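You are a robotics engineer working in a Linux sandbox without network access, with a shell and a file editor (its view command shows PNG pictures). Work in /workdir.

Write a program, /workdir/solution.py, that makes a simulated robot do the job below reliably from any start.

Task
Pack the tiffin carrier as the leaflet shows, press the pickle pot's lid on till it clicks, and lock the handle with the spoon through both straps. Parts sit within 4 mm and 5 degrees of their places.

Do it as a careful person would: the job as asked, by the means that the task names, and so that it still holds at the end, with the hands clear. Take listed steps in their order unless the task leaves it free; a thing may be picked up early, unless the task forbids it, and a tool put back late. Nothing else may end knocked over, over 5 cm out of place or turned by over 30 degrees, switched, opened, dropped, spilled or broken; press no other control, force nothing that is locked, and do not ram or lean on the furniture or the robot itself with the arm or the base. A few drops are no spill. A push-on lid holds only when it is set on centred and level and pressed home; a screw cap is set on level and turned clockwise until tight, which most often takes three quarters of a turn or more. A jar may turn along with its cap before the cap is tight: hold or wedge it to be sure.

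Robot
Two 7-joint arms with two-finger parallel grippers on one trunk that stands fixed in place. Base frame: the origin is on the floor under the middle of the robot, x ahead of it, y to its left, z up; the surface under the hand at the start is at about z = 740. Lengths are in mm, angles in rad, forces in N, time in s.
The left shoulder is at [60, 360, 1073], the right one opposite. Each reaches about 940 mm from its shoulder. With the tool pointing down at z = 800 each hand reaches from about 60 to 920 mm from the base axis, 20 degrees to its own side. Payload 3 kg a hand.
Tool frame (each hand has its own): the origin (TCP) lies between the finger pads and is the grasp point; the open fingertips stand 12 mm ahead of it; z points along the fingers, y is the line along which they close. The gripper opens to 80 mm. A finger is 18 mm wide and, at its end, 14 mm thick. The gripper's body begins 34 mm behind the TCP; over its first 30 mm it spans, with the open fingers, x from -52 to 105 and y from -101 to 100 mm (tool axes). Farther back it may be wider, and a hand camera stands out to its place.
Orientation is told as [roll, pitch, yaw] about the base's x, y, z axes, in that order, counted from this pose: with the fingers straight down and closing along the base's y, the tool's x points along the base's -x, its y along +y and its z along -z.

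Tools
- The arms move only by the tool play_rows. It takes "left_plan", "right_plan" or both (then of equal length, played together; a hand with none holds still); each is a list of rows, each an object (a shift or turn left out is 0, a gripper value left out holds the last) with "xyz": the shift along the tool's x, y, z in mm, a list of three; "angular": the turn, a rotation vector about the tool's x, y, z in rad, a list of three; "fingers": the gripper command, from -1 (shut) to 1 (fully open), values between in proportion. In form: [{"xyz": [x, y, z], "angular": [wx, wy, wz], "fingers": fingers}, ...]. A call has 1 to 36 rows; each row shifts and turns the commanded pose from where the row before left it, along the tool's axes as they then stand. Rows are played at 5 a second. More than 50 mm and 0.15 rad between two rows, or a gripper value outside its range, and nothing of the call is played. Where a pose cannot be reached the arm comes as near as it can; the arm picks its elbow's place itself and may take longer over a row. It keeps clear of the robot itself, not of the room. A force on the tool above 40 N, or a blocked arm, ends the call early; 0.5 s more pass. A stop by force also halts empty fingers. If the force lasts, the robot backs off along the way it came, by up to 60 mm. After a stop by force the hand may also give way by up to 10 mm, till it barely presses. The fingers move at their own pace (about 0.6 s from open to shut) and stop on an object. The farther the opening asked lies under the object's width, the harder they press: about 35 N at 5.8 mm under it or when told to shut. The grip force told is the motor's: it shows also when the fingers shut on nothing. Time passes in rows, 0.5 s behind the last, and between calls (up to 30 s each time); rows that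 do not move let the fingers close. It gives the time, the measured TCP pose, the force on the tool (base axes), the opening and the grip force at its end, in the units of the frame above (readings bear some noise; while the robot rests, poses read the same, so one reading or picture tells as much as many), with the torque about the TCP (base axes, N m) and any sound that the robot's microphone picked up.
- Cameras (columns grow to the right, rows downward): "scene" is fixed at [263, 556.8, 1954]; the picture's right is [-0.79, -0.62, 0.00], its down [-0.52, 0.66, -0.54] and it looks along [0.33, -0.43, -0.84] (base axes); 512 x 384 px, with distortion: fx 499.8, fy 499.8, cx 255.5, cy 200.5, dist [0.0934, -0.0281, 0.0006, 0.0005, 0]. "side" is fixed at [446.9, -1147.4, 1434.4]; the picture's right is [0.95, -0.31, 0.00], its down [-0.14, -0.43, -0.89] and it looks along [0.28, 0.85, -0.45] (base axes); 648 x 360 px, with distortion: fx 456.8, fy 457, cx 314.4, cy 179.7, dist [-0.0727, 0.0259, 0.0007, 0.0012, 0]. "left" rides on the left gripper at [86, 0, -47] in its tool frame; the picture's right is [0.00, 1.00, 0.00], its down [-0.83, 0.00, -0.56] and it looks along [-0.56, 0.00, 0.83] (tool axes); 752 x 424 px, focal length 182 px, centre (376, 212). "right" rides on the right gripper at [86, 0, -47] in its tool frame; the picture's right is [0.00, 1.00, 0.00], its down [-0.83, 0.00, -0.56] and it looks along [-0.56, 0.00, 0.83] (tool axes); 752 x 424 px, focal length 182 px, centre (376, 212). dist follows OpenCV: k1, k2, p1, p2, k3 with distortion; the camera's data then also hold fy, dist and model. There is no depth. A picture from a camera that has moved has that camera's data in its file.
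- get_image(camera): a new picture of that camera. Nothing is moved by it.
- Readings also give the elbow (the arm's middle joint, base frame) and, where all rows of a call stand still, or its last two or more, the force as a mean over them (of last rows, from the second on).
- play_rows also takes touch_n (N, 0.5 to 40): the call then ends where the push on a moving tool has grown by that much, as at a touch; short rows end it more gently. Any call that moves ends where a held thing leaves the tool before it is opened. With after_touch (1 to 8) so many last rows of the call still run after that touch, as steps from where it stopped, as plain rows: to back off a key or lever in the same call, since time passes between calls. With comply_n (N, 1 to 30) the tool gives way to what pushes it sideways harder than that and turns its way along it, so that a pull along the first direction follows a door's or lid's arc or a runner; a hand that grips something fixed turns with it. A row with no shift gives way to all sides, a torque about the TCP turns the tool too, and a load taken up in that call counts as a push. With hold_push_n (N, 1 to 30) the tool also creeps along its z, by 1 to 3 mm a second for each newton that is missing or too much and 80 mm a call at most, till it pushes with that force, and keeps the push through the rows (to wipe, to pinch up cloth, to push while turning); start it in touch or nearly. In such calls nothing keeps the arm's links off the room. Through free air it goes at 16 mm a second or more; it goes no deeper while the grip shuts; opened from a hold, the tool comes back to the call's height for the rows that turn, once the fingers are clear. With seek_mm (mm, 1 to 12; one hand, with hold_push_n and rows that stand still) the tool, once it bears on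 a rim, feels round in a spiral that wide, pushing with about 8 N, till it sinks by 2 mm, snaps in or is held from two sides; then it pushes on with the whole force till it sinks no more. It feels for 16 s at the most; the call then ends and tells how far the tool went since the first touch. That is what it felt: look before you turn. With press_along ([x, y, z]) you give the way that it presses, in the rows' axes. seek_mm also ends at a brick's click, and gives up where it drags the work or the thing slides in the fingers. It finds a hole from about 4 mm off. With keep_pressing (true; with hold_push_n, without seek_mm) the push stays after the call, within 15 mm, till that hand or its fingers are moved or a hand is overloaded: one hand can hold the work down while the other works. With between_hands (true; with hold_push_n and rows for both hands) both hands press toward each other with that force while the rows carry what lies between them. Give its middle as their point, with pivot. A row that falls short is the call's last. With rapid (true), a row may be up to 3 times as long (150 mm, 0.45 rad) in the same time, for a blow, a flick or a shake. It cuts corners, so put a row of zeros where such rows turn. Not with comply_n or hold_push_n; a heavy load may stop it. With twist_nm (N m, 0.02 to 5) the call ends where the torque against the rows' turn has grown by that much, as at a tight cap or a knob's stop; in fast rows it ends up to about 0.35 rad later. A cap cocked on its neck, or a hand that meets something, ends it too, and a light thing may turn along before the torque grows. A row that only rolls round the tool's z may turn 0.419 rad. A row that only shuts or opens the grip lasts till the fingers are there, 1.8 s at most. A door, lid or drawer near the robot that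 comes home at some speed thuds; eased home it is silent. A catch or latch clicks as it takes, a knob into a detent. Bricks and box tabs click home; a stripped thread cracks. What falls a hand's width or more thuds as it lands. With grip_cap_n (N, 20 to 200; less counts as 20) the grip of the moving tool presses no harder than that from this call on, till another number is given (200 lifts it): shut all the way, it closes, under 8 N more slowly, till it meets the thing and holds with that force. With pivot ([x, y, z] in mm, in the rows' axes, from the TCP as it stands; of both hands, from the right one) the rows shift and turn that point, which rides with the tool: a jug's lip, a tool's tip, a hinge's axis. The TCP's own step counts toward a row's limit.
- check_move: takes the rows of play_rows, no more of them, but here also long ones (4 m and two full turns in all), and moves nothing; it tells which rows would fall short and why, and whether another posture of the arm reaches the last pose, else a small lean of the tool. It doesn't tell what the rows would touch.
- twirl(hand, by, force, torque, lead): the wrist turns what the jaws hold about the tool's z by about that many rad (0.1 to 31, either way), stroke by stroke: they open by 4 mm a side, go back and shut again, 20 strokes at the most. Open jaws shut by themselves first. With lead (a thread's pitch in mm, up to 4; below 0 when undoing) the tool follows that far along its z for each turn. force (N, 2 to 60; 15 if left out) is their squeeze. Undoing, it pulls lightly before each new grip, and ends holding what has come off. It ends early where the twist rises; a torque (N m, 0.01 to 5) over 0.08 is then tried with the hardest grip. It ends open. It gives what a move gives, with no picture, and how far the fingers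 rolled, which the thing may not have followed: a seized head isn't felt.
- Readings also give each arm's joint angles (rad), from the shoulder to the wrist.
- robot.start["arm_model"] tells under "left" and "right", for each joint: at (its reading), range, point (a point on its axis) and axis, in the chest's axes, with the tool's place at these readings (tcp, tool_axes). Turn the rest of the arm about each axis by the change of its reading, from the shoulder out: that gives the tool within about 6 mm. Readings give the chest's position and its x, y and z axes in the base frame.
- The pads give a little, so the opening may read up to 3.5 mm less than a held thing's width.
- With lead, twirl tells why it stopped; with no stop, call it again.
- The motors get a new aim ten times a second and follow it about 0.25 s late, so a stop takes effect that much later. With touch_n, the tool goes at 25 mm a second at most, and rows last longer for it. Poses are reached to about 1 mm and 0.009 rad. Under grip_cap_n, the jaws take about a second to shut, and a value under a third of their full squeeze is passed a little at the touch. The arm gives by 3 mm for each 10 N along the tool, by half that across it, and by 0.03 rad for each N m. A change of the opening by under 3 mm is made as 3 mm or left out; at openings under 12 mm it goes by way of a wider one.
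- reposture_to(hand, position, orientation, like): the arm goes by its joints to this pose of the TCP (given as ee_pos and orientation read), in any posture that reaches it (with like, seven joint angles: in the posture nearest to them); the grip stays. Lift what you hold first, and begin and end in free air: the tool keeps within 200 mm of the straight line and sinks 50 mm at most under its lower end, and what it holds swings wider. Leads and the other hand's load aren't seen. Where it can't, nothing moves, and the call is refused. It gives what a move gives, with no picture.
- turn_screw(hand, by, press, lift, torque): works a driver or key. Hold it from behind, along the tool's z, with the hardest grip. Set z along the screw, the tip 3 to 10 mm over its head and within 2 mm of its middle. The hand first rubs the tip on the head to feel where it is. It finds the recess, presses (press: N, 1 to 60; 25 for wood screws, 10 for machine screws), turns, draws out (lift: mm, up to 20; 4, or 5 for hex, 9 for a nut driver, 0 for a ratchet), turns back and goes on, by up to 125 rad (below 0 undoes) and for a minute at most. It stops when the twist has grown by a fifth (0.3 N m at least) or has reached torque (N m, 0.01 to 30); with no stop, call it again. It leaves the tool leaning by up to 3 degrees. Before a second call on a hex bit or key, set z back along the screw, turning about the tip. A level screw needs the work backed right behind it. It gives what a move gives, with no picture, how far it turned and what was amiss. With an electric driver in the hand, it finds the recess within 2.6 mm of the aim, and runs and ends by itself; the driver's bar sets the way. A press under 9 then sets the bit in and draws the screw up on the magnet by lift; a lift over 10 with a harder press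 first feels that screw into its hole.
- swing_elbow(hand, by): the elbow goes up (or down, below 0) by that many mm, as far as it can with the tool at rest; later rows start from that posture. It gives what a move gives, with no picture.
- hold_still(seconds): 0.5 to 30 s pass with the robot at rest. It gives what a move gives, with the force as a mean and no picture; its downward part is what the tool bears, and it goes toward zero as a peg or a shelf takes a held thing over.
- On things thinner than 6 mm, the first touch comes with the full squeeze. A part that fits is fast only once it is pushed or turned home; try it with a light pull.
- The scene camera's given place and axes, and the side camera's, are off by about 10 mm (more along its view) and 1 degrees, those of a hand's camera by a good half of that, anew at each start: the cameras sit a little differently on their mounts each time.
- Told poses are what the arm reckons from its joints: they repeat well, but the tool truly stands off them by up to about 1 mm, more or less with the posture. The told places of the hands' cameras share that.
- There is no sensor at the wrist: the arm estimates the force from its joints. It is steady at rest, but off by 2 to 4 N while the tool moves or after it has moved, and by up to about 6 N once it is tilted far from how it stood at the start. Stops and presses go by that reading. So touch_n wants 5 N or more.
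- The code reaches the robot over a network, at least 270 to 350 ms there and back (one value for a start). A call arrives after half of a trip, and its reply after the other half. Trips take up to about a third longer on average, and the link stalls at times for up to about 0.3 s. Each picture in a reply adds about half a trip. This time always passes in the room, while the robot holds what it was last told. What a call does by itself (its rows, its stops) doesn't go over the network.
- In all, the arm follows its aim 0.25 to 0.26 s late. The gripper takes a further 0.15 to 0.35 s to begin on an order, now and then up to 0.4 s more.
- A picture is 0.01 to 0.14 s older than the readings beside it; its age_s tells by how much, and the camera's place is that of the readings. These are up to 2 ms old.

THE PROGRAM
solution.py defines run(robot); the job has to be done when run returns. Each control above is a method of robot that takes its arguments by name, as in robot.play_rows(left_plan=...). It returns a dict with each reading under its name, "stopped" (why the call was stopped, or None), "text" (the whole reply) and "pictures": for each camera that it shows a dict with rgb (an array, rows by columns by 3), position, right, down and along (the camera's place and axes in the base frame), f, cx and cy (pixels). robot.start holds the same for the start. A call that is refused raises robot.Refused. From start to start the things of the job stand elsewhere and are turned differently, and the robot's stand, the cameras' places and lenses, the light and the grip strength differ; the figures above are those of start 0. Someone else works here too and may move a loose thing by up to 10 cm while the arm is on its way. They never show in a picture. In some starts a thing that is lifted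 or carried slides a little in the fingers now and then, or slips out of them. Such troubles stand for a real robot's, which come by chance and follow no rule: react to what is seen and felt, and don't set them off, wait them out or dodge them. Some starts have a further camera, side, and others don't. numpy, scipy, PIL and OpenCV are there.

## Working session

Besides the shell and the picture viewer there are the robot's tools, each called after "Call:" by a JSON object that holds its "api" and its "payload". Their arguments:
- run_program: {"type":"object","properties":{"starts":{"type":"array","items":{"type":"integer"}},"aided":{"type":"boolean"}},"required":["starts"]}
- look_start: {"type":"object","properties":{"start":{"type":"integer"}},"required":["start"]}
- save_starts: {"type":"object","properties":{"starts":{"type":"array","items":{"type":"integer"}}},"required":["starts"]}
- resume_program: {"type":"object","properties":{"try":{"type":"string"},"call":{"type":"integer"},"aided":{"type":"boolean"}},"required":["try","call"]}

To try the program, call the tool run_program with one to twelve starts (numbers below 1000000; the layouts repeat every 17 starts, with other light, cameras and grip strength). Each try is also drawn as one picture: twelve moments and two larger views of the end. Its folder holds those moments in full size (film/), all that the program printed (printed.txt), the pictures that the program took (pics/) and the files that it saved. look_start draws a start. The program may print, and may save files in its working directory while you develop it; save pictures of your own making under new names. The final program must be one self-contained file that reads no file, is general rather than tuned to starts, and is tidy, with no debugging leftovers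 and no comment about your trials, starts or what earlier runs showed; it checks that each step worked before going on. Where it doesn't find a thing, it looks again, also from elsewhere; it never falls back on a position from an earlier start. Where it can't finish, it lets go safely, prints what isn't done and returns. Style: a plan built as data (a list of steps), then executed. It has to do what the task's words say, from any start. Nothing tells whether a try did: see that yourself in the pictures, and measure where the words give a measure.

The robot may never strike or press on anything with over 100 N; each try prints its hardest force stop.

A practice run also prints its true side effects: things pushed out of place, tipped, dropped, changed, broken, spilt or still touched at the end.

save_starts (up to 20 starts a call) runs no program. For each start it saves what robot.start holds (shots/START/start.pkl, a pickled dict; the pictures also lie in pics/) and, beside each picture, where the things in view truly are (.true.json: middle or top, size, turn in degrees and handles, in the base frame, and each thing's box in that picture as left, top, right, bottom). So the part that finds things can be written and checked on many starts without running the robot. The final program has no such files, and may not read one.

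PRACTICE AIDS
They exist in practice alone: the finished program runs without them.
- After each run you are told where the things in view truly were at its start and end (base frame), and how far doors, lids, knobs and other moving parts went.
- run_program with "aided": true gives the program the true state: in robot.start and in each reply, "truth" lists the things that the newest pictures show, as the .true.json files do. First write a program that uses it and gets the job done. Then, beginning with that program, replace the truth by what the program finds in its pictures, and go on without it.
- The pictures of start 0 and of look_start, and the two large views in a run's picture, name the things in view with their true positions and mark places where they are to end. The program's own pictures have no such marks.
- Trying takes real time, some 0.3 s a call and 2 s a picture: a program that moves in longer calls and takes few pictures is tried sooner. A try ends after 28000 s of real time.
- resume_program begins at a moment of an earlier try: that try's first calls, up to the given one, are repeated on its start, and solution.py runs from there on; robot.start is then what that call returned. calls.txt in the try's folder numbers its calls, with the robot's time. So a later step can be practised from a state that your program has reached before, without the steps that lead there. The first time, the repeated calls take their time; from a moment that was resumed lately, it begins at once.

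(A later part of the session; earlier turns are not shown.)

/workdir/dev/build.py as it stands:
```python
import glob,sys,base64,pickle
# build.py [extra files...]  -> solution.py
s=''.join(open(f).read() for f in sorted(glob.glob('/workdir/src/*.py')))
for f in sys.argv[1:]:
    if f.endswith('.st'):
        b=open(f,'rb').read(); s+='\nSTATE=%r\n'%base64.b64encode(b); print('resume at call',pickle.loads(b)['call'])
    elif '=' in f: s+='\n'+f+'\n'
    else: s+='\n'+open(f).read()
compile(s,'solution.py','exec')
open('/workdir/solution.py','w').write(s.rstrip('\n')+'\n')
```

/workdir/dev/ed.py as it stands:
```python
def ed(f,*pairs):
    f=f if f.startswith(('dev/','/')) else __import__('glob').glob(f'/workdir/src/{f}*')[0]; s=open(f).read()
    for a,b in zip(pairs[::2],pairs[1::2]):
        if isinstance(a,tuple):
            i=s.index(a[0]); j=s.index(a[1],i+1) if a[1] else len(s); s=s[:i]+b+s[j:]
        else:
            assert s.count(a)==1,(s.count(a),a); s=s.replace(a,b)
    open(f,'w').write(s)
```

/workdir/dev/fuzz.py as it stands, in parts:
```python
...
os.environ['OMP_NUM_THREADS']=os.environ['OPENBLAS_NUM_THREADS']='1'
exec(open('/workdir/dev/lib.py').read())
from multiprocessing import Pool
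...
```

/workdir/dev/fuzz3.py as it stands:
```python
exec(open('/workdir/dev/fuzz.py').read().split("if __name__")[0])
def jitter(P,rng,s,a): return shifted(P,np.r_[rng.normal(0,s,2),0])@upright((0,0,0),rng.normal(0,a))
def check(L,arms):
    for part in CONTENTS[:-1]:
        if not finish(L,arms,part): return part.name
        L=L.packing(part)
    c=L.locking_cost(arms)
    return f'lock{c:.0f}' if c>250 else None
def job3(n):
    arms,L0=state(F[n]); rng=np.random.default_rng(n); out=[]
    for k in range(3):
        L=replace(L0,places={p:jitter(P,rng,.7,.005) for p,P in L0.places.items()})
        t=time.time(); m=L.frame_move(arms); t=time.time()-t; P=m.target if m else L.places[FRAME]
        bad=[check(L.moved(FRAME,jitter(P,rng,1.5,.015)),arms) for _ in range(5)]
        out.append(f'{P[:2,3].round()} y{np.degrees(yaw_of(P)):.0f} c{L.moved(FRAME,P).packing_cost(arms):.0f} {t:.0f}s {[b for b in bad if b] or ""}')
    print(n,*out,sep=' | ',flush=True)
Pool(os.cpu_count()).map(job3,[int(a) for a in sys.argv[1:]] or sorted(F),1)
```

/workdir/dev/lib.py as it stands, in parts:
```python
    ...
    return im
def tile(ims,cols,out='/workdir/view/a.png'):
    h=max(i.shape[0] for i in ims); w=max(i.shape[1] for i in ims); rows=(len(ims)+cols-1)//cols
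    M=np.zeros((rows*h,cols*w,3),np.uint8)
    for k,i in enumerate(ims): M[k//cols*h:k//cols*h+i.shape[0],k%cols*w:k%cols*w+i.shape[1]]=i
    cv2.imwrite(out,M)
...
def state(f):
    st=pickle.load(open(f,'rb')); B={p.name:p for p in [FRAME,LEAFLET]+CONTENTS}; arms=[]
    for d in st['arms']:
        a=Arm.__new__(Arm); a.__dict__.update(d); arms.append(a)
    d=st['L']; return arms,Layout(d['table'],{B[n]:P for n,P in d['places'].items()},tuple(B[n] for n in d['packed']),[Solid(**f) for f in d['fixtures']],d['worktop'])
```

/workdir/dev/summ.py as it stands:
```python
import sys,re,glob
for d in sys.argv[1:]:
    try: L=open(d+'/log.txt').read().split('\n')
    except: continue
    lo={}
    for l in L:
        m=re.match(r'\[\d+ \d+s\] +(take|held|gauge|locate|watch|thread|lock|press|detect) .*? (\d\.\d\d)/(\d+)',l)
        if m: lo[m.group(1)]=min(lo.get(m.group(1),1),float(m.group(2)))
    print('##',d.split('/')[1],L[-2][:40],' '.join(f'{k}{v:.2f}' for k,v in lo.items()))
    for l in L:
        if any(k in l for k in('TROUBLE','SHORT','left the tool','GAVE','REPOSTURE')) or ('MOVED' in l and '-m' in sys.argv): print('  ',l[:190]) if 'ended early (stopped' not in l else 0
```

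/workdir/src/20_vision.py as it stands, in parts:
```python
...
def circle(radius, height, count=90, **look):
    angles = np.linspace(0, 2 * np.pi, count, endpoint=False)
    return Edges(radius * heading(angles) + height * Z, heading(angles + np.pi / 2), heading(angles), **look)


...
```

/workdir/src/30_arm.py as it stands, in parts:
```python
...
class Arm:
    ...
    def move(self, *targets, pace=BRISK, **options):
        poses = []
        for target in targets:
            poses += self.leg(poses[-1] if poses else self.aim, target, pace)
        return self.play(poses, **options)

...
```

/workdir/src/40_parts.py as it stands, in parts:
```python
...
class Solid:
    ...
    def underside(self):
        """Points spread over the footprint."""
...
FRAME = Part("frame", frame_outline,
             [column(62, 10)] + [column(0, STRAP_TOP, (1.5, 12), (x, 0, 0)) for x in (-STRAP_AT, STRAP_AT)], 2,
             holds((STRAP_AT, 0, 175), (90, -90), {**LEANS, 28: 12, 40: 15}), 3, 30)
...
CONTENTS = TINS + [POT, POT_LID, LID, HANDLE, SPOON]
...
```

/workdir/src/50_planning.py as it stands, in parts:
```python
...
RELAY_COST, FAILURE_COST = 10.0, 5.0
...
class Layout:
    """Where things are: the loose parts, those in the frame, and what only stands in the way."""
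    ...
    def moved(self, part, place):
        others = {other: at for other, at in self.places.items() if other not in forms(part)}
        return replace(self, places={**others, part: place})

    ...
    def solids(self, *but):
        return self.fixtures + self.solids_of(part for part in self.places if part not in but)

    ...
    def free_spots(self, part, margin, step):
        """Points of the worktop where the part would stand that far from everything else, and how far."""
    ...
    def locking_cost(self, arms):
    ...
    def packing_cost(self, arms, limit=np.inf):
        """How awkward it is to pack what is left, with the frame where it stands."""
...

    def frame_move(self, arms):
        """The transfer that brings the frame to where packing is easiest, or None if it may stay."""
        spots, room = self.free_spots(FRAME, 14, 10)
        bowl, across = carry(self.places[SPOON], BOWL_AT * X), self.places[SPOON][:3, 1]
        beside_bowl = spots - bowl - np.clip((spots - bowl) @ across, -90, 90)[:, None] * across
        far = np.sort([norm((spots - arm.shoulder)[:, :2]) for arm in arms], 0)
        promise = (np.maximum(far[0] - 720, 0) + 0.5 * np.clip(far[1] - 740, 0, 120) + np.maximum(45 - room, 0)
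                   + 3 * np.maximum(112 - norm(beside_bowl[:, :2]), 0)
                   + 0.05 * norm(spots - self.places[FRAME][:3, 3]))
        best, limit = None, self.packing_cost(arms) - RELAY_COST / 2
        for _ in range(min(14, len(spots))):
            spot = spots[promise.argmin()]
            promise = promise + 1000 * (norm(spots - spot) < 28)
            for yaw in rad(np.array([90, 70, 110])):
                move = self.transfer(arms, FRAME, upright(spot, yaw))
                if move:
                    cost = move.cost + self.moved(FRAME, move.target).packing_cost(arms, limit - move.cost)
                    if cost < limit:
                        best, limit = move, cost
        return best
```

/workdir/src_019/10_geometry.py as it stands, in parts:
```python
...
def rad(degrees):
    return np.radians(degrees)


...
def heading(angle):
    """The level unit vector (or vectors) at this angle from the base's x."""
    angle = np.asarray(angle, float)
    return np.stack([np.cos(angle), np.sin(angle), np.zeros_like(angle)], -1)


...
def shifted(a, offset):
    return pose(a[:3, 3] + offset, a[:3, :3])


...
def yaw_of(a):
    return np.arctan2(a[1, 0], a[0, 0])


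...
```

```bash
cd /workdir; cat > /tmp/r.py <<'E'
exec(open('/workdir/dev/lib.py').read())
arms,L=state('/workdir/runs/027_start30/state_1.st')
im=np.full((1100,700,3),255,np.uint8)
def px(p): return (int(p[0]-400),int(550-p[1]))
for s in L.solids(): cv2.polylines(im,[cv2.convexHull(np.array([px(p) for p in s.underside()]))],True,(0,0,0))
cv2.polylines(im,[np.array([px(p) for p in L.worktop])],True,(0,160,0))
for p in L.free_spots(FRAME,14,10)[0]: cv2.circle(im,px(p),1,(255,0,0))
_pc=Layout.packing_cost
def pc(self,arms,limit=np.inf):
    c=_pc(self,arms); P=self.places[FRAME]; lock=replace(self,packed=tuple(CONTENTS[:-1])).locking_cost(arms)
    print(P[:2,3].round(),np.degrees(yaw_of(P)).round(),round(c),'lock',round(lock)); cv2.circle(im,px(P[:3,3]),4,(0,0,255)); return c
Layout.packing_cost=pc
L.frame_move(arms)
cv2.imwrite('/workdir/view/a.png',cv2.rotate(im,cv2.ROTATE_90_COUNTERCLOCKWISE))
E
python3 /tmp/r.py | paste - - -
```

```text
[764. -53.] -89.0 1020 lock 1000	[ 666. -336.] -90.0 369 lock 320	[ 666. -336.] -110.0 81 lock 35
[ 666. -336.] -70.0 566 lock 521	[ 636. -336.] -90.0 368 lock 320	[ 636. -336.] -110.0 79 lock 35
[ 636. -336.] -70.0 568 lock 521	[ 686. -356.] -90.0 669 lock 320	[ 686. -356.] -110.0 383 lock 35
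[ 686. -356.] -70.0 879 lock 531	[ 676. -306.] -90.0 359 lock 320	[ 676. -306.] -110.0 77 lock 35
[ 676. -306.] -70.0 359 lock 321	[ 716. -366.] -90.0 379 lock 320	[ 716. -366.] -110.0 93 lock 35
[ 716. -366.] -70.0 587 lock 529	[ 656. -366.] -90.0 669 lock 320	[ 656. -366.] -110.0 383 lock 35
[ 656. -366.] -70.0 869 lock 521	[ 646. -306.] -90.0 358 lock 320	[ 646. -306.] -110.0 72 lock 35
[ 646. -306.] -70.0 358 lock 321	[ 696. -326.] -90.0 365 lock 320	[ 696. -326.] -110.0 79 lock 35
[ 696. -326.] -70.0 372 lock 330	[ 806. -116.] -90.0 86 lock 35	[ 806. -116.] -110.0 88 lock 35
[ 806. -116.] 110.0 1050 lock 1000	[806.   4.] 90.0 99 lock 38	[806.   4.] -110.0 104 lock 34
[806.   4.] 110.0 1056 lock 1000	[786.  24.] 90.0 79 lock 35	[786.  24.] -110.0 84 lock 34
[786.  24.] 110.0 1046 lock 1000	[806. -86.] -90.0 92 lock 35	[806. -86.] -110.0 91 lock 35
[806. -86.] 110.0 1055 lock 1000	[ 746. -126.] -90.0 1028 lock 1000	[ 746. -126.] -110.0 1026 lock 1000
[ 746. -126.] -70.0 1029 lock 1000	[736.  24.] -90.0 1028 lock 1000	[736.  24.] -110.0 54 lock 24
[736.  24.] -70.0 359 lock 330		
```

View /workdir/view/a.png

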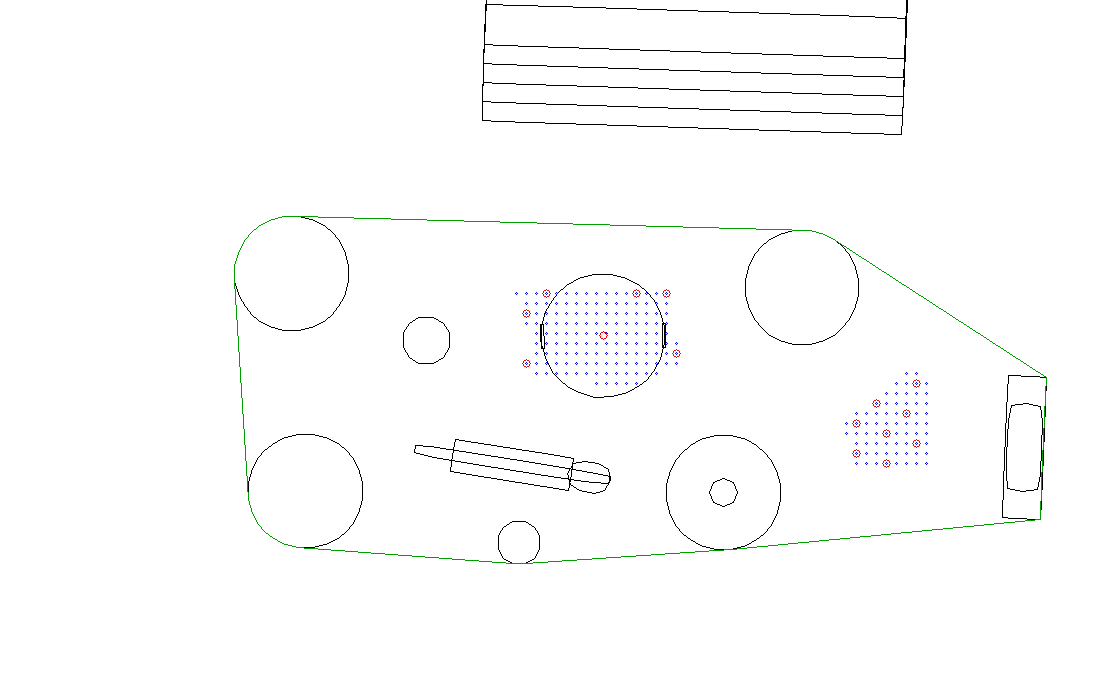

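```bash
cd /workdir; cat > /tmp/e.py <<'E'
exec(open('dev/ed.py').read())
ed('50','''    def frame_move(self, arms):''','''    def frame_cost(self, arms, place, limit=np.inf):
        """The packing cost with the frame at a place, given that it may come to stand a little off."""
        if self.moved(FRAME, place).packing_cost(arms, limit) >= limit:
            return np.inf
        offsets = 4 * heading(rad(np.array([45, 135, 225, 315])))
        return np.mean([self.moved(FRAME, shifted(place, offset)).packing_cost(arms) for offset in offsets])

    def frame_move(self, arms):''',
"self.packing_cost(arms) - RELAY_COST / 2","self.frame_cost(arms, self.places[FRAME]) - RELAY_COST / 2",
"range(min(14, len(spots)))","range(min(20, len(spots)))",
"self.moved(FRAME, move.target).packing_cost(arms, limit - move.cost)","self.frame_cost(arms, move.target, limit - move.cost)")
E
python3 /tmp/e.py; sed -i 's/for k in range(3):/for k in range(2):/' dev/fuzz3.py; time python3 dev/fuzz3.py
```

```text
1 | [725.  85.] y-110 c31 15s  | [725.  85.] y-110 c32 14s 
0 | [734.  43.] y-110 c49 18s  | [734.  43.] y-110 c48 17s 
3 | [728. 216.] y70 c49 17s  | [728. 216.] y70 c48 17s 
2 | [756. -87.] y-110 c70 26s  | [756. -87.] y-110 c72 27s 
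4 | [686. 125.] y70 c39 17s  | [676. 125.] y70 c39 17s 
5 | [735. -93.] y90 c51 13s  | [735. -93.] y90 c51 12s 
6 | [725. -18.] y70 c29 16s  | [725. -18.] y70 c28 17s 
7 | [708.  25.] y70 c45 21s  | [708.  25.] y70 c44 20s 
9 | [750.  53.] y66 c36 12s  | [749.  51.] y66 c34 12s 
8 | [649.  83.] y70 c70 25s  | [649.  83.] y70 c74 25s 
10 | [781.  76.] y90 c77 22s  | [781.  76.] y90 c77 23s 
11 | [737.  94.] y-110 c37 16s  | [737.  94.] y-110 c38 15s 
12 | [701. 100.] y70 c40 22s  | [701. 100.] y70 c40 23s 
13 | [776. -16.] y-110 c52 30s  | [776. -16.] y-110 c53 27s 
14 | [726.  72.] y-110 c34 16s  | [726.  72.] y-110 c33 16s 
15 | [734. 195.] y70 c40 15s  | [734. 195.] y70 c39 14s 
16 | [682.  59.] y70 c30 13s  | [682.  59.] y70 c31 13s 
real	5m43.763s
user	11m0.881s
sys	0m9.485s
```

```bash
cd /workdir; python3 dev/build.py dev/trace.py
```

```text
(no output)
```

Call:
{"api": "run_program", "payload": {"starts": [47,50,52,31,36,37,54,55,56,57,58,62], "aided": true}}

```text
start 47: the program ran to its end; ended at 618 s after 393 calls; force stops 0; side effects: none; picture: runs/033_start47/film.png
truly, at the start (base frame, mm): tiffin frame middle [764.0, -53.0, 837.0], turned -90.0 degrees; chicken rice tin middle [609.0, 244.0, 766.0], turned -124.0 degrees; curry tin middle [813.0, -251.0, 766.0], turned -47.0 degrees; salad tin middle [826.0, 257.0, 766.0], turned 142.0 degrees; pickle pot middle [557.0, 31.0, 754.0], turned -70.0 degrees; tiffin lid middle [607.0, -173.0, 754.0], turned -103.0 degrees; tiffin handle middle [653.0, -474.0, 765.0], turned 177.0 degrees; tiffin spoon middle [635.0, 37.0, 759.0], turned -99.0 degrees; pickle pot lid middle [759.0, 123.0, 746.0], turned 161.0 degrees; spoon rest middle [635.0, 37.0, 749.0], turned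 -99.0 degrees
truly, at the end (base frame, mm): tiffin frame middle [777.0, -6.0, 837.0], turned -109.0 degrees; chicken rice tin middle [776.0, -5.0, 770.0], turned 147.0 degrees; curry tin middle [776.0, -5.0, 816.0], turned 18.0 degrees; salad tin middle [776.0, -6.0, 862.0], turned 62.0 degrees; pickle pot middle [776.0, -7.0, 860.0], turned -72.0 degrees; tiffin lid middle [776.0, -5.0, 896.0], turned -67.0 degrees; tiffin handle middle [776.0, -6.0, 935.0], turned -109.0 degrees; tiffin spoon middle [772.0, -17.0, 915.0], turned -109.0 degrees; pickle pot lid middle [776.0, -7.0, 872.0], turned 121.0 degrees
done

start 50: the program ran to its end; ended at 698 s after 453 calls; force stops 0; side effects: none; picture: runs/033_start50/film.png
truly, at the start (base frame, mm): tiffin frame middle [725.0, 10.0, 837.0], turned -107.0 degrees; chicken rice tin middle [670.0, 251.0, 766.0], turned 92.0 degrees; curry tin middle [812.0, -325.0, 766.0], turned -49.0 degrees; salad tin middle [832.0, 256.0, 766.0], turned 94.0 degrees; pickle pot middle [581.0, 403.0, 754.0], turned -144.0 degrees; tiffin lid middle [598.0, -190.0, 754.0], turned -91.0 degrees; tiffin handle middle [621.0, -305.0, 765.0], turned -11.0 degrees; tiffin spoon middle [582.0, 4.0, 759.0], turned -92.0 degrees; pickle pot lid middle [839.0, 378.0, 746.0], turned 11.0 degrees; spoon rest middle [582.0, 4.0, 749.0], turned -92.0 degrees
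truly, at the end (base frame, mm): tiffin frame middle [681.0, 59.0, 837.0], turned -111.0 degrees; chicken rice tin middle [682.0, 58.0, 770.0], turned 2.0 degrees; curry tin middle [682.0, 58.0, 816.0], turned 10.0 degrees; salad tin middle [683.0, 60.0, 862.0], turned -7.0 degrees; pickle pot middle [682.0, 60.0, 860.0], turned 147.0 degrees; tiffin lid middle [682.0, 59.0, 896.0], turned -112.0 degrees; tiffin handle middle [682.0, 59.0, 935.0], turned 69.0 degrees; tiffin spoon middle [676.0, 47.0, 915.0], turned -110.0 degrees; pickle pot lid middle [682.0, 60.0, 872.0], turned 71.0 degrees
Trying to set the rice tin in the frame: the frame is not where it was.
done

start 52: the program ran to its end; ended at 620 s after 388 calls; force stops 0; side effects: none; picture: runs/033_start52/film.png
truly, at the start (base frame, mm): tiffin frame middle [814.0, 30.0, 837.0], turned 44.0 degrees; chicken rice tin middle [664.0, 269.0, 766.0], turned -92.0 degrees; curry tin middle [808.0, -133.0, 766.0], turned 179.0 degrees; salad tin middle [825.0, 257.0, 766.0], turned -179.0 degrees; pickle pot middle [683.0, 490.0, 754.0], turned -124.0 degrees; tiffin lid middle [612.0, -159.0, 754.0], turned -90.0 degrees; tiffin handle middle [720.0, -372.0, 765.0], turned -80.0 degrees; tiffin spoon middle [605.0, 94.0, 759.0], turned -110.0 degrees; pickle pot lid middle [589.0, 429.0, 746.0], turned -44.0 degrees; spoon rest middle [605.0, 94.0, 749.0], turned -110.0 degrees
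truly, at the end (base frame, mm): tiffin frame middle [725.0, 85.0, 837.0], turned 70.0 degrees; chicken rice tin middle [725.0, 84.0, 770.0], turned 157.0 degrees; curry tin middle [725.0, 85.0, 816.0], turned -151.0 degrees; salad tin middle [725.0, 84.0, 862.0], turned 131.0 degrees; pickle pot middle [724.0, 83.0, 860.0], turned 156.0 degrees; tiffin lid middle [725.0, 84.0, 896.0], turned -120.0 degrees; tiffin handle middle [725.0, 83.0, 935.0], turned 70.0 degrees; tiffin spoon middle [720.0, 74.0, 915.0], turned -109.0 degrees; pickle pot lid middle [724.0, 83.0, 872.0], turned -123.0 degrees
done

start 31: the program ran to its end; ended at 625 s after 383 calls; force stops 0; side effects: none; picture: runs/033_start31/film.png
truly, at the start (base frame, mm): tiffin frame middle [821.0, 43.0, 837.0], turned 77.0 degrees; chicken rice tin middle [640.0, 180.0, 766.0], turned 146.0 degrees; curry tin middle [826.0, -179.0, 766.0], turned 94.0 degrees; salad tin middle [812.0, 226.0, 766.0], turned 110.0 degrees; pickle pot middle [782.0, 368.0, 754.0], turned -38.0 degrees; tiffin lid middle [656.0, -232.0, 754.0], turned 160.0 degrees; tiffin handle middle [709.0, -449.0, 765.0], turned 90.0 degrees; tiffin spoon middle [587.0, -40.0, 759.0], turned -108.0 degrees; pickle pot lid middle [626.0, 357.0, 746.0], turned -163.0 degrees; spoon rest middle [587.0, -40.0, 749.0], turned -108.0 degrees
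truly, at the end (base frame, mm): tiffin frame middle [685.0, -61.0, 837.0], turned 70.0 degrees; chicken rice tin middle [687.0, -61.0, 770.0], turned 137.0 degrees; curry tin middle [688.0, -63.0, 816.0], turned 174.0 degrees; salad tin middle [688.0, -63.0, 862.0], turned 22.0 degrees; pickle pot middle [689.0, -64.0, 860.0], turned -105.0 degrees; tiffin lid middle [687.0, -62.0, 896.0], turned 161.0 degrees; tiffin handle middle [685.0, -63.0, 935.0], turned -110.0 degrees; tiffin spoon middle [681.0, -71.0, 915.0], turned -110.0 degrees; pickle pot lid middle [689.0, -64.0, 872.0], turned 129.0 degrees
done

start 36: the program ran to its end; ended at 669 s after 434 calls; force stops 0; side effects: none; picture: runs/033_start36/film.png
truly, at the start (base frame, mm): tiffin frame middle [802.0, -85.0, 837.0], turned -75.0 degrees; chicken rice tin middle [676.0, 281.0, 766.0], turned -172.0 degrees; curry tin middle [804.0, -369.0, 766.0], turned -65.0 degrees; salad tin middle [737.0, 72.0, 766.0], turned 177.0 degrees; pickle pot middle [791.0, 230.0, 754.0], turned 23.0 degrees; tiffin lid middle [627.0, -173.0, 754.0], turned -108.0 degrees; tiffin handle middle [619.0, -311.0, 765.0], turned 11.0 degrees; tiffin spoon middle [596.0, 22.0, 759.0], turned -101.0 degrees; pickle pot lid middle [630.0, 420.0, 746.0], turned -74.0 degrees; spoon rest middle [596.0, 22.0, 749.0], turned -101.0 degrees
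truly, at the end (base frame, mm): tiffin frame middle [755.0, -87.0, 837.0], turned 71.0 degrees; chicken rice tin middle [755.0, -86.0, 770.0], turned 93.0 degrees; curry tin middle [754.0, -86.0, 816.0], turned 5.0 degrees; salad tin middle [754.0, -87.0, 862.0], turned 158.0 degrees; pickle pot middle [755.0, -86.0, 860.0], turned 15.0 degrees; tiffin lid middle [754.0, -86.0, 896.0], turned -106.0 degrees; tiffin handle middle [754.0, -87.0, 935.0], turned 71.0 degrees; tiffin spoon middle [750.0, -96.0, 915.0], turned -109.0 degrees; pickle pot lid middle [755.0, -86.0, 872.0], turned -103.0 degrees
done

start 37: the program ran to its end; ended at 673 s after 427 calls; force stops 0; side effects: none; picture: runs/033_start37/film.png
truly, at the start (base frame, mm): tiffin frame middle [751.0, 225.0, 837.0], turned -89.0 degrees; chicken rice tin middle [653.0, 412.0, 766.0], turned -87.0 degrees; curry tin middle [839.0, 6.0, 766.0], turned -26.0 degrees; salad tin middle [808.0, 396.0, 766.0], turned 25.0 degrees; pickle pot middle [665.0, 519.0, 754.0], turned -1.0 degrees; tiffin lid middle [614.0, -17.0, 754.0], turned -80.0 degrees; tiffin handle middle [760.0, -194.0, 765.0], turned 125.0 degrees; tiffin spoon middle [609.0, 189.0, 759.0], turned -106.0 degrees; pickle pot lid middle [750.0, 573.0, 746.0], turned -47.0 degrees; spoon rest middle [609.0, 189.0, 749.0], turned -106.0 degrees
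truly, at the end (base frame, mm): tiffin frame middle [726.0, 216.0, 837.0], turned -111.0 degrees; chicken rice tin middle [726.0, 216.0, 770.0], turned 162.0 degrees; curry tin middle [726.0, 215.0, 816.0], turned -165.0 degrees; salad tin middle [727.0, 216.0, 862.0], turned -67.0 degrees; pickle pot middle [727.0, 216.0, 860.0], turned 9.0 degrees; tiffin lid middle [727.0, 216.0, 896.0], turned -21.0 degrees; tiffin handle middle [726.0, 215.0, 935.0], turned -110.0 degrees; tiffin spoon middle [721.0, 205.0, 915.0], turned -110.0 degrees; pickle pot lid middle [727.0, 216.0, 872.0], turned -38.0 degrees
Trying to set the pickle pot in the salad tin: the pickle pot is not where it was.
done

start 54: the program ran to its end; ended at 646 s after 413 calls; force stops 0; side effects: none; picture: runs/033_start54/film.png
truly, at the start (base frame, mm): tiffin frame middle [751.0, 225.0, 837.0], turned -89.0 degrees; chicken rice tin middle [653.0, 412.0, 766.0], turned -87.0 degrees; curry tin middle [839.0, 6.0, 766.0], turned -26.0 degrees; salad tin middle [808.0, 396.0, 766.0], turned 25.0 degrees; pickle pot middle [665.0, 519.0, 754.0], turned -1.0 degrees; tiffin lid middle [614.0, -17.0, 754.0], turned -80.0 degrees; tiffin handle middle [760.0, -194.0, 765.0], turned 125.0 degrees; tiffin spoon middle [609.0, 189.0, 759.0], turned -106.0 degrees; pickle pot lid middle [750.0, 573.0, 746.0], turned -47.0 degrees; spoon rest middle [609.0, 189.0, 749.0], turned -106.0 degrees
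truly, at the end (base frame, mm): tiffin frame middle [726.0, 227.0, 837.0], turned -110.0 degrees; chicken rice tin middle [726.0, 226.0, 770.0], turned -39.0 degrees; curry tin middle [727.0, 226.0, 816.0], turned -166.0 degrees; salad tin middle [728.0, 226.0, 862.0], turned -64.0 degrees; pickle pot middle [728.0, 226.0, 860.0], turned 19.0 degrees; tiffin lid middle [726.0, 227.0, 896.0], turned -20.0 degrees; tiffin handle middle [726.0, 227.0, 935.0], turned -109.0 degrees; tiffin spoon middle [721.0, 217.0, 915.0], turned -110.0 degrees; pickle pot lid middle [728.0, 226.0, 872.0], turned -37.0 degrees
done

start 55: the program ran to its end; ended at 691 s after 447 calls; force stops 0; side effects: none; picture: runs/033_start55/film.png
truly, at the start (base frame, mm): tiffin frame middle [772.0, 64.0, 837.0], turned -90.0 degrees; chicken rice tin middle [642.0, 296.0, 766.0], turned 104.0 degrees; curry tin middle [791.0, -137.0, 766.0], turned -91.0 degrees; salad tin middle [848.0, 328.0, 766.0], turned -77.0 degrees; pickle pot middle [846.0, 468.0, 754.0], turned -64.0 degrees; tiffin lid middle [627.0, -119.0, 754.0], turned -166.0 degrees; tiffin handle middle [659.0, -332.0, 765.0], turned -72.0 degrees; tiffin spoon middle [585.0, 98.0, 759.0], turned -76.0 degrees; pickle pot lid middle [743.0, 465.0, 746.0], turned 8.0 degrees; spoon rest middle [585.0, 98.0, 749.0], turned -76.0 degrees
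truly, at the end (base frame, mm): tiffin frame middle [676.0, 124.0, 837.0], turned -111.0 degrees; chicken rice tin middle [676.0, 123.0, 770.0], turned 4.0 degrees; curry tin middle [676.0, 123.0, 816.0], turned -41.0 degrees; salad tin middle [676.0, 125.0, 862.0], turned 172.0 degrees; pickle pot middle [676.0, 124.0, 860.0], turned -36.0 degrees; tiffin lid middle [676.0, 124.0, 896.0], turned -97.0 degrees; tiffin handle middle [675.0, 122.0, 935.0], turned 69.0 degrees; tiffin spoon middle [671.0, 113.0, 915.0], turned -110.0 degrees; pickle pot lid middle [676.0, 124.0, 872.0], turned 27.0 degrees
Trying to set the rice tin in the frame: the frame is not where it was.
done

start 56: the program ran to its end; ended at 602 s after 397 calls; force stops 0; side effects: none; picture: runs/033_start56/film.png
truly, at the start (base frame, mm): tiffin frame middle [775.0, -163.0, 837.0], turned -8.0 degrees; chicken rice tin middle [652.0, 23.0, 766.0], turned -63.0 degrees; curry tin middle [843.0, -380.0, 766.0], turned 13.0 degrees; salad tin middle [825.0, 30.0, 766.0], turned 60.0 degrees; pickle pot middle [604.0, 157.0, 754.0], turned -136.0 degrees; tiffin lid middle [670.0, -384.0, 754.0], turned -12.0 degrees; tiffin handle middle [648.0, -578.0, 765.0], turned 160.0 degrees; tiffin spoon middle [655.0, -192.0, 759.0], turned -87.0 degrees; pickle pot lid middle [685.0, 263.0, 746.0], turned 37.0 degrees; spoon rest middle [655.0, -192.0, 749.0], turned -87.0 degrees
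truly, at the end (base frame, mm): tiffin frame middle [737.0, -91.0, 837.0], turned -90.0 degrees; chicken rice tin middle [738.0, -91.0, 770.0], turned -12.0 degrees; curry tin middle [738.0, -91.0, 816.0], turned 72.0 degrees; salad tin middle [738.0, -91.0, 862.0], turned 51.0 degrees; pickle pot middle [740.0, -91.0, 860.0], turned -127.0 degrees; tiffin lid middle [738.0, -91.0, 896.0], turned 38.0 degrees; tiffin handle middle [738.0, -91.0, 935.0], turned -90.0 degrees; tiffin spoon middle [737.0, -107.0, 915.0], turned -88.0 degrees; pickle pot lid middle [740.0, -91.0, 872.0], turned -13.0 degrees
done

start 57: the program ran to its end; ended at 615 s after 390 calls; force stops 0; side effects: none; picture: runs/033_start57/film.png
truly, at the start (base frame, mm): tiffin frame middle [813.0, 85.0, 837.0], turned -96.0 degrees; chicken rice tin middle [581.0, 283.0, 766.0], turned -84.0 degrees; curry tin middle [831.0, -162.0, 766.0], turned -132.0 degrees; salad tin middle [840.0, 252.0, 766.0], turned -111.0 degrees; pickle pot middle [691.0, 276.0, 754.0], turned 40.0 degrees; tiffin lid middle [636.0, -198.0, 754.0], turned -78.0 degrees; tiffin handle middle [656.0, -354.0, 765.0], turned -78.0 degrees; tiffin spoon middle [627.0, 18.0, 759.0], turned -116.0 degrees; pickle pot lid middle [734.0, 414.0, 746.0], turned 4.0 degrees; spoon rest middle [627.0, 18.0, 749.0], turned -116.0 degrees
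truly, at the end (base frame, mm): tiffin frame middle [725.0, -16.0, 837.0], turned -109.0 degrees; chicken rice tin middle [726.0, -16.0, 770.0], turned 177.0 degrees; curry tin middle [725.0, -16.0, 816.0], turned -161.0 degrees; salad tin middle [725.0, -15.0, 862.0], turned -179.0 degrees; pickle pot middle [726.0, -16.0, 860.0], turned -19.0 degrees; tiffin lid middle [725.0, -15.0, 896.0], turned -76.0 degrees; tiffin handle middle [725.0, -16.0, 935.0], turned 71.0 degrees; tiffin spoon middle [719.0, -29.0, 915.0], turned -109.0 degrees; pickle pot lid middle [726.0, -16.0, 872.0], turned -65.0 degrees
done

start 58: the program ran to its end; ended at 602 s after 389 calls; force stops 0; side effects: none; picture: runs/033_start58/film.png
truly, at the start (base frame, mm): tiffin frame middle [730.0, 1.0, 837.0], turned -57.0 degrees; chicken rice tin middle [658.0, 214.0, 766.0], turned -37.0 degrees; curry tin middle [790.0, -207.0, 766.0], turned 178.0 degrees; salad tin middle [919.0, 189.0, 766.0], turned -147.0 degrees; pickle pot middle [846.0, 370.0, 754.0], turned 6.0 degrees; tiffin lid middle [653.0, -184.0, 754.0], turned 3.0 degrees; tiffin handle middle [639.0, -367.0, 765.0], turned 53.0 degrees; tiffin spoon middle [584.0, -2.0, 759.0], turned -79.0 degrees; pickle pot lid middle [709.0, 347.0, 746.0], turned 91.0 degrees; spoon rest middle [584.0, -2.0, 749.0], turned -79.0 degrees
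truly, at the end (base frame, mm): tiffin frame middle [707.0, 25.0, 837.0], turned -111.0 degrees; chicken rice tin middle [707.0, 24.0, 770.0], turned -127.0 degrees; curry tin middle [707.0, 25.0, 816.0], turned -134.0 degrees; salad tin middle [707.0, 24.0, 862.0], turned -97.0 degrees; pickle pot middle [708.0, 25.0, 860.0], turned -64.0 degrees; tiffin lid middle [708.0, 24.0, 896.0], turned 13.0 degrees; tiffin handle middle [708.0, 24.0, 935.0], turned 69.0 degrees; tiffin spoon middle [702.0, 13.0, 915.0], turned -110.0 degrees; pickle pot lid middle [708.0, 25.0, 872.0], turned 21.0 degrees
done

start 62: the program ran to its end; ended at 616 s after 385 calls; force stops 0; side effects: none; picture: runs/033_start62/film.png
truly, at the start (base frame, mm): tiffin frame middle [819.0, 104.0, 837.0], turned 45.0 degrees; chicken rice tin middle [639.0, 364.0, 766.0], turned 105.0 degrees; curry tin middle [750.0, -137.0, 766.0], turned 176.0 degrees; salad tin middle [806.0, 282.0, 766.0], turned -103.0 degrees; pickle pot middle [741.0, 516.0, 754.0], turned -30.0 degrees; tiffin lid middle [595.0, -100.0, 754.0], turned 118.0 degrees; tiffin handle middle [812.0, -325.0, 765.0], turned 60.0 degrees; tiffin spoon middle [559.0, 169.0, 759.0], turned -85.0 degrees; pickle pot lid middle [676.0, 205.0, 746.0], turned -98.0 degrees; spoon rest middle [559.0, 169.0, 749.0], turned -85.0 degrees
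truly, at the end (base frame, mm): tiffin frame middle [738.0, 83.0, 837.0], turned 70.0 degrees; chicken rice tin middle [738.0, 82.0, 770.0], turned 6.0 degrees; curry tin middle [739.0, 83.0, 816.0], turned -123.0 degrees; salad tin middle [738.0, 83.0, 862.0], turned -162.0 degrees; pickle pot middle [739.0, 81.0, 860.0], turned -109.0 degrees; tiffin lid middle [738.0, 83.0, 896.0], turned 88.0 degrees; tiffin handle middle [738.0, 81.0, 935.0], turned 71.0 degrees; tiffin spoon middle [734.0, 71.0, 915.0], turned -109.0 degrees; pickle pot lid middle [739.0, 81.0, 872.0], turned -138.0 degrees
done
```

```bash
cd /workdir; python3 dev/summ.py runs/033_start* | grep -v SHORT | cut -c1-170; echo; sed -n '/===== 10/,$p' runs/033_start56/log.txt | cut -c1-170; echo; sed -n '/===== 1 /,/===== 6/p' runs/033_start31/log.txt | grep -v "held\|take" | cut -c1-170
```

```text
## 033_start31 [383 625s] DONE detect0.74 take0.82 held0.52 locate0.53 gauge0.61 press0.93 watch0.73 lock0.78
## 033_start36 [434 669s] DONE detect0.75 take0.83 held0.52 locate0.58 gauge0.76 press0.93 watch0.80 lock0.74
## 033_start37 [427 673s] DONE detect0.75 take0.67 held0.59 locate0.67 gauge0.71 press0.87 watch0.86 lock0.69
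   [175 310s] TROUBLE the pickle pot is not where it was
## 033_start47 [393 618s] DONE detect0.86 take0.86 held0.55 locate0.59 gauge0.68 press0.69 watch0.75 lock0.82
   [391 614s]    REPOSTURE left [-2.447, 0.831, 2.33, 2.557, -0.599, 1.279, 0.26] [-0.457, -0.569, 0.194, 2.592, 0.119, 1.114, -0.342] [419.8, 450.0, 1079.7] [-0.002, -0.
## 033_start50 [453 698s] DONE detect0.75 take0.76 held0.51 locate0.57 gauge0.18 press0.88 watch0.70 lock0.62
   [65 144s] TROUBLE the frame is not where it was
## 033_start52 [388 620s] DONE detect0.76 take0.85 held0.55 locate0.56 gauge0.72 press0.85 watch0.80 lock0.66
## 033_start54 [413 646s] DONE detect0.75 take0.85 held0.48 locate0.72 gauge0.67 press0.91 watch0.82 lock0.68
## 033_start55 [447 691s] DONE detect0.76 take0.70 held0.47 locate0.62 gauge0.13 press0.91 watch0.86 lock0.68
   [65 147s] TROUBLE the frame is not where it was
## 033_start56 [397 602s] DONE detect0.60 take0.72 held0.56 locate0.51 gauge0.59 press0.84 watch0.50 lock0.62
## 033_start57 [390 615s] DONE detect0.51 take0.78 held0.52 locate0.56 gauge0.66 press0.83 watch0.61 lock0.43
## 033_start58 [389 602s] DONE detect0.73 take0.83 held0.62 locate0.55 gauge0.71 press0.85 watch0.77 lock0.63
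## 033_start62 [385 616s] DONE detect0.77 take0.85 held0.51 locate0.60 gauge0.74 press0.93 watch0.76 lock0.79

[324 512s] ===== 10 lock the handle with the spoon
[324 512s] TAKE spoon right lean 15.0 cost 10.1 to [ 736.5 -103.7  917. ] y-91.0 t0.0
[327 516s]    take spoon d [ 1.3 -0.   2. ] [ 0.  0. -0.] 0.99/155 [ 655.1 -194.6  762.5] y-86.9 t0.0 TRUE [655, -192, 759] z756 y-87 t0
[329 518s]    take spoon d [-0.4 -0.3  1. ] [ 0.  0. -0.] 0.92/288 [ 654.8 -194.2  761.5] y-87.0 t0.0 TRUE [655, -192, 759] z756 y-87 t0
[331 521s]    take spoon d [-0.4 -0.1  0.5] [0.  0.  0.1] 0.92/432 [ 654.7 -193.8  761. ] y-86.9 t0.0 TRUE [655, -192, 759] z756 y-87 t0
[337 530s]    gauge outline d [ 3.5 -1.  -0.2] [0. 0. 0.] 0.69/115 [735.6 -95.1 739.8] y-90.9 t0.0 TRUE [736, -91, 837] z740 y-91 t0
[343 540s]    watch top d [-2.2  0.  -2.8] [0.  0.  2.4] 0.51/112 [735.6 -93.  737.2] y-88.5 t0.0 
[344 540s]    watch spoon d [-2.7  1.  -1.9] [ 0.6 -0.4  0.1] 0.56/176 [ 733.4 -273.2  916.7] y-90.9 t0.5 
[349 546s]    watch top d [-0.2 -0.3  0.3] [0.  0.  0.1] 0.52/110 [735.3 -92.8 737.6] y-88.4 t0.0 
[350 546s]    watch spoon d [-0.1 -0.5 -0.1] [ 0.5 -0.  -0.3] 0.67/212 [ 739.2 -272.6  915.1] y-88.5 t0.6 
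[355 552s]    watch top d [ 0.3  0.  -0.5] [0.  0.  0.2] 0.50/106 [735.4 -93.1 737.1] y-88.2 t0.0 
[356 552s]    watch spoon d [-0.7 -0.3  0.8] [0.2 0.3 0.1] 0.60/186 [ 740.3 -272.2  917.2] y-88.4 t0.5 
[361 557s]    watch top d [-0.9  0.   0.3] [ 0.   0.  -0.2] 0.50/109 [735.4 -92.2 737.3] y-88.4 t0.0 
[362 557s]    watch spoon d [-1.  -1.4  0.6] [ 0.5 -0.1 -0. ] 0.66/205 [ 739.9 -272.   915.8] y-88.3 t0.7 
[362 557s]    straps top d [-2.3  0.   0. ] [0. 0. 0.] 0.59/81 [735.3 -89.9 737.3] y-88.4 t0.0 
[365 560s]    straps top d [-2.4  0.   0. ] [0. 0. 0.] 0.62/85 [735.3 -89.8 737.3] y-88.4 t0.0 
[368 563s]    straps top d [-2.4  0.   0. ] [0. 0. 0.] 0.61/84 [735.3 -89.9 737.3] y-88.4 t0.0 
[371 566s]    straps top d [-2.4  0.   0. ] [0. 0. 0.] 0.48/73 [735.3 -89.8 737.3] y-88.4 t0.0 
[374 570s]    straps top d [-2.3 -0.   0. ] [0. 0. 0.] 0.58/80 [735.3 -90.  737.3] y-88.4 t0.0 
[377 574s]    straps top d [-2.5  0.   0. ] [0. 0. 0.] 0.56/70 [735.3 -89.7 737.3] y-88.4 t0.0 
[380 579s]    straps top d [-2.3  0.   0. ] [0. 0. 0.] 0.49/66 [735.3 -89.9 737.3] y-88.4 t0.0 
[383 581s]    straps top d [-2.1 -0.   0. ] [0. 0. 0.] 0.47/62 [735.3 -90.1 737.3] y-88.4 t0.0 
[386 584s]    straps top d [-2.2 -0.   0. ] [0. 0. 0.] 0.51/65 [735.3 -90.1 737.3] y-88.4 t0.0 
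[389 587s]    straps top d [-2.2 -0.   0. ] [0. 0. 0.] 0.53/70 [735.3 -90.  737.3] y-88.4 t0.0 
[393 592s]    lock spoon d [0.7 0.3 1.4] [-0.  -0.1  0. ] 0.62/97 [ 736.  -104.9  915.7] y-88.4 t0.1 TRUE [737, -107, 915] z912 y-88 t0
[394 594s] ===== 11 take the hands away
[397 602s] DONE

[27 76s] ===== 1 stand the frame where both hands reach it
[27 76s] TAKE frame right lean -24.0 cost 7.7 to [686.5 -61.1 740. ] y-110.0 t0.0
[42 117s]    STOP stopped in row 11 (right hand): the force on the tool changed by as mu [422.4, 451.0, 1081.8] [665.6, -117.6, 914.3]
[46 122s]    locate frame d [-0.4 -0.1 -0.8] [ 0.6 -0.  -0.2] 0.81/235 [686.5 -60.7 739.2] y-110.2 t0.6 TRUE [685, -61, 837] z740 y69 t0
[50 125s]    locate frame d [-0.8 -0.5 -2.9] [-0.   0.1  0.1] 0.90/763 [686.3 -60.2 737.1] y-109.9 t0.1 TRUE [685, -61, 837] z740 y69 t0
[51 127s] ===== 2 set the rice tin in the frame
[51 127s] TAKE rice tin right lean -0.0 cost 0.1 to [686.3 -60.2 744. ] y70.1 t0.0
[64 148s]    gauge outline d [ 0.7 -0.  -3.2] [ 0.  0. -0.] 0.86/265 [686.1 -60.8 736.8] y-109.9 t0.0 TRUE [685, -61, 837] z740 y69 t0
[66 151s]    gauge outline d [-0.5 -0.2 -3.5] [ 0.   0.  -0.2] 0.86/404 [686.1 -60.2 736.5] y-110.2 t0.0 TRUE [685, -61, 837] z740 y69 t0
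[68 152s]    gauge outline d [-0.3  0.1 -3.7] [0.  0.  0.1] 0.84/531 [686.2 -60.  736.3] y-110.1 t0.0 TRUE [685, -61, 837] z740 y69 t0
[81 176s]    STOP stopped in row 14 (right hand): the force on the tool changed by as mu [422.4, 451.0, 1081.8] [634.8, -41.3, 793.5]
[85 181s]    locate tin d [ 0.8 -1.5 -2.2] [-0.3  0.1  0. ] 0.74/110 [687.9 -59.8 741.8] y69.9 t0.3 TRUE [687, -61, 770] z744 y137 t0
[89 186s]    locate tin d [ 0.6 -1.6 -2.2] [-0.2  0.   0. ] 0.83/353 [687.9 -60.  741.8] y69.9 t0.2 TRUE [687, -61, 770] z744 y137 t0
[90 187s] ===== 3 set the curry tin on the rice tin
[90 187s] TAKE curry tin right lean -0.0 cost 0.1 to [686.2 -60.  790. ] y-120.1 t0.0
[103 210s]    gauge outline d [ 0.5  1.7 -1.8] [ 0.   0.  -1.1] 0.76/235 [687.7 -61.1 738.2] y-111.2 t0.0 TRUE [685, -61, 837] z740 y70 t0
[105 212s]    gauge outline d [ 0.   0.2 -2.7] [ 0.   0.  -0.2] 0.74/399 [687.9 -61.2 737.3] y-111.4 t0.0 TRUE [685, -61, 837] z740 y70 t0
[107 214s]    gauge outline d [ 0.2 -0.1 -2.3] [ 0.   0.  -0.1] 0.73/564 [687.7 -61.3 737.7] y-111.5 t0.0 TRUE [685, -61, 837] z740 y70 t0
[124 242s]    locate tin d [ 2.   1.2 -2. ] [ 0.6 -0.4  0. ] 0.53/77 [687.7 -63.7 788. ] y-121.5 t0.7 TRUE [688, -63, 816] z790 y174 t0
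[128 246s]    locate tin d [ 0.7  1.4 -2.8] [ 0.2 -0.2  0. ] 0.67/279 [688.5 -62.6 787.2] y-121.5 t0.2 TRUE [688, -63, 816] z790 y174 t0
[129 248s] ===== 4 set the salad tin on the curry tin
[129 248s] TAKE salad tin left lean -0.0 cost 0.2 to [687.7 -61.3 836. ] y68.5 t0.0
[143 275s]    gauge outline d [-0.7 -0.8 -0.2] [0. 0. 3.] 0.76/203 [687.3 -60.4 739.8] y-108.5 t0.0 TRUE [685, -61, 837] z740 y70 t0
[145 277s]    gauge outline d [ 0.   0.2 -0.3] [0.  0.  0.3] 0.71/323 [687.4 -60.5 739.7] y-108.3 t0.0 TRUE [685, -61, 837] z740 y70 t0
[147 279s]    gauge outline d [ 0.2  0.1 -0.3] [0.  0.  0.4] 0.64/420 [687.4 -60.7 739.7] y-107.9 t0.0 TRUE [685, -61, 837] z740 y70 t0
[158 296s]    STOP stopped in row 13 (left hand): the force on the tool changed by as muc [635.2, -44.9, 886.3] [418.7, -449.9, 1078.8]
[162 301s]    locate tin d [-0.7  0.1 -0.5] [-0.1  0.1 -0. ] 0.85/82 [687.1 -61.4 835.5] y72.1 t0.1 TRUE [688, -63, 862] z836 y21 t0
[166 305s]    locate tin d [-0.5  0.2 -0.5] [ 0.1  0.2 -0. ] 0.91/318 [687.1 -61.1 835.5] y72.1 t0.2 TRUE [688, -63, 862] z836 y21 t0
[167 307s] ===== 5 set the pickle pot in the salad tin
[167 307s] TAKE pickle pot left lean -0.0 cost 2.6 to [687.4 -60.7 846. ] y-67.9 t0.0
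[180 330s]    gauge tin d [ 0.3 -0.2 -0.9] [0. 0. 0.] 0.84/138 [687.2 -60.9 835.1] y-107.9 t0.0 TRUE [688, -63, 862] z836 y21 t0
[182 332s]    gauge tin d [ 0.2  0.  -0.9] [0. 0. 0.] 0.86/266 [687.1 -61.1 835.1] y-107.9 t0.0 TRUE [688, -63, 862] z836 y21 t0
[184 334s]    gauge tin d [ 0.   0.  -0.9] [0. 0. 0.] 0.87/392 [687.2 -61.2 835.1] y-107.9 t0.0 TRUE [688, -63, 862] z836 y21 t0
[195 351s]    STOP stopped in row 15 (left hand): the force on the tool changed by as muc [688.0, -62.0, 871.7] [418.7, -449.9, 1078.8]
[199 355s]    locate pot d [-0.1  0.4 -0.7] [-0.1 -0.  -0. ] 0.89/73 [687.5 -60.9 845.3] y-67.9 t0.1 TRUE [688, -62, 860] z846 y-105 t0
[203 360s]    locate pot d [-0.4  0.3 -0.5] [-0.1  0.3 -0. ] 0.92/228 [687.3 -60.7 845.5] y-67.9 t0.3 TRUE [688, -62, 860] z846 y-105 t0
[204 361s] ===== 6 lay the pot's lid on the pot
```

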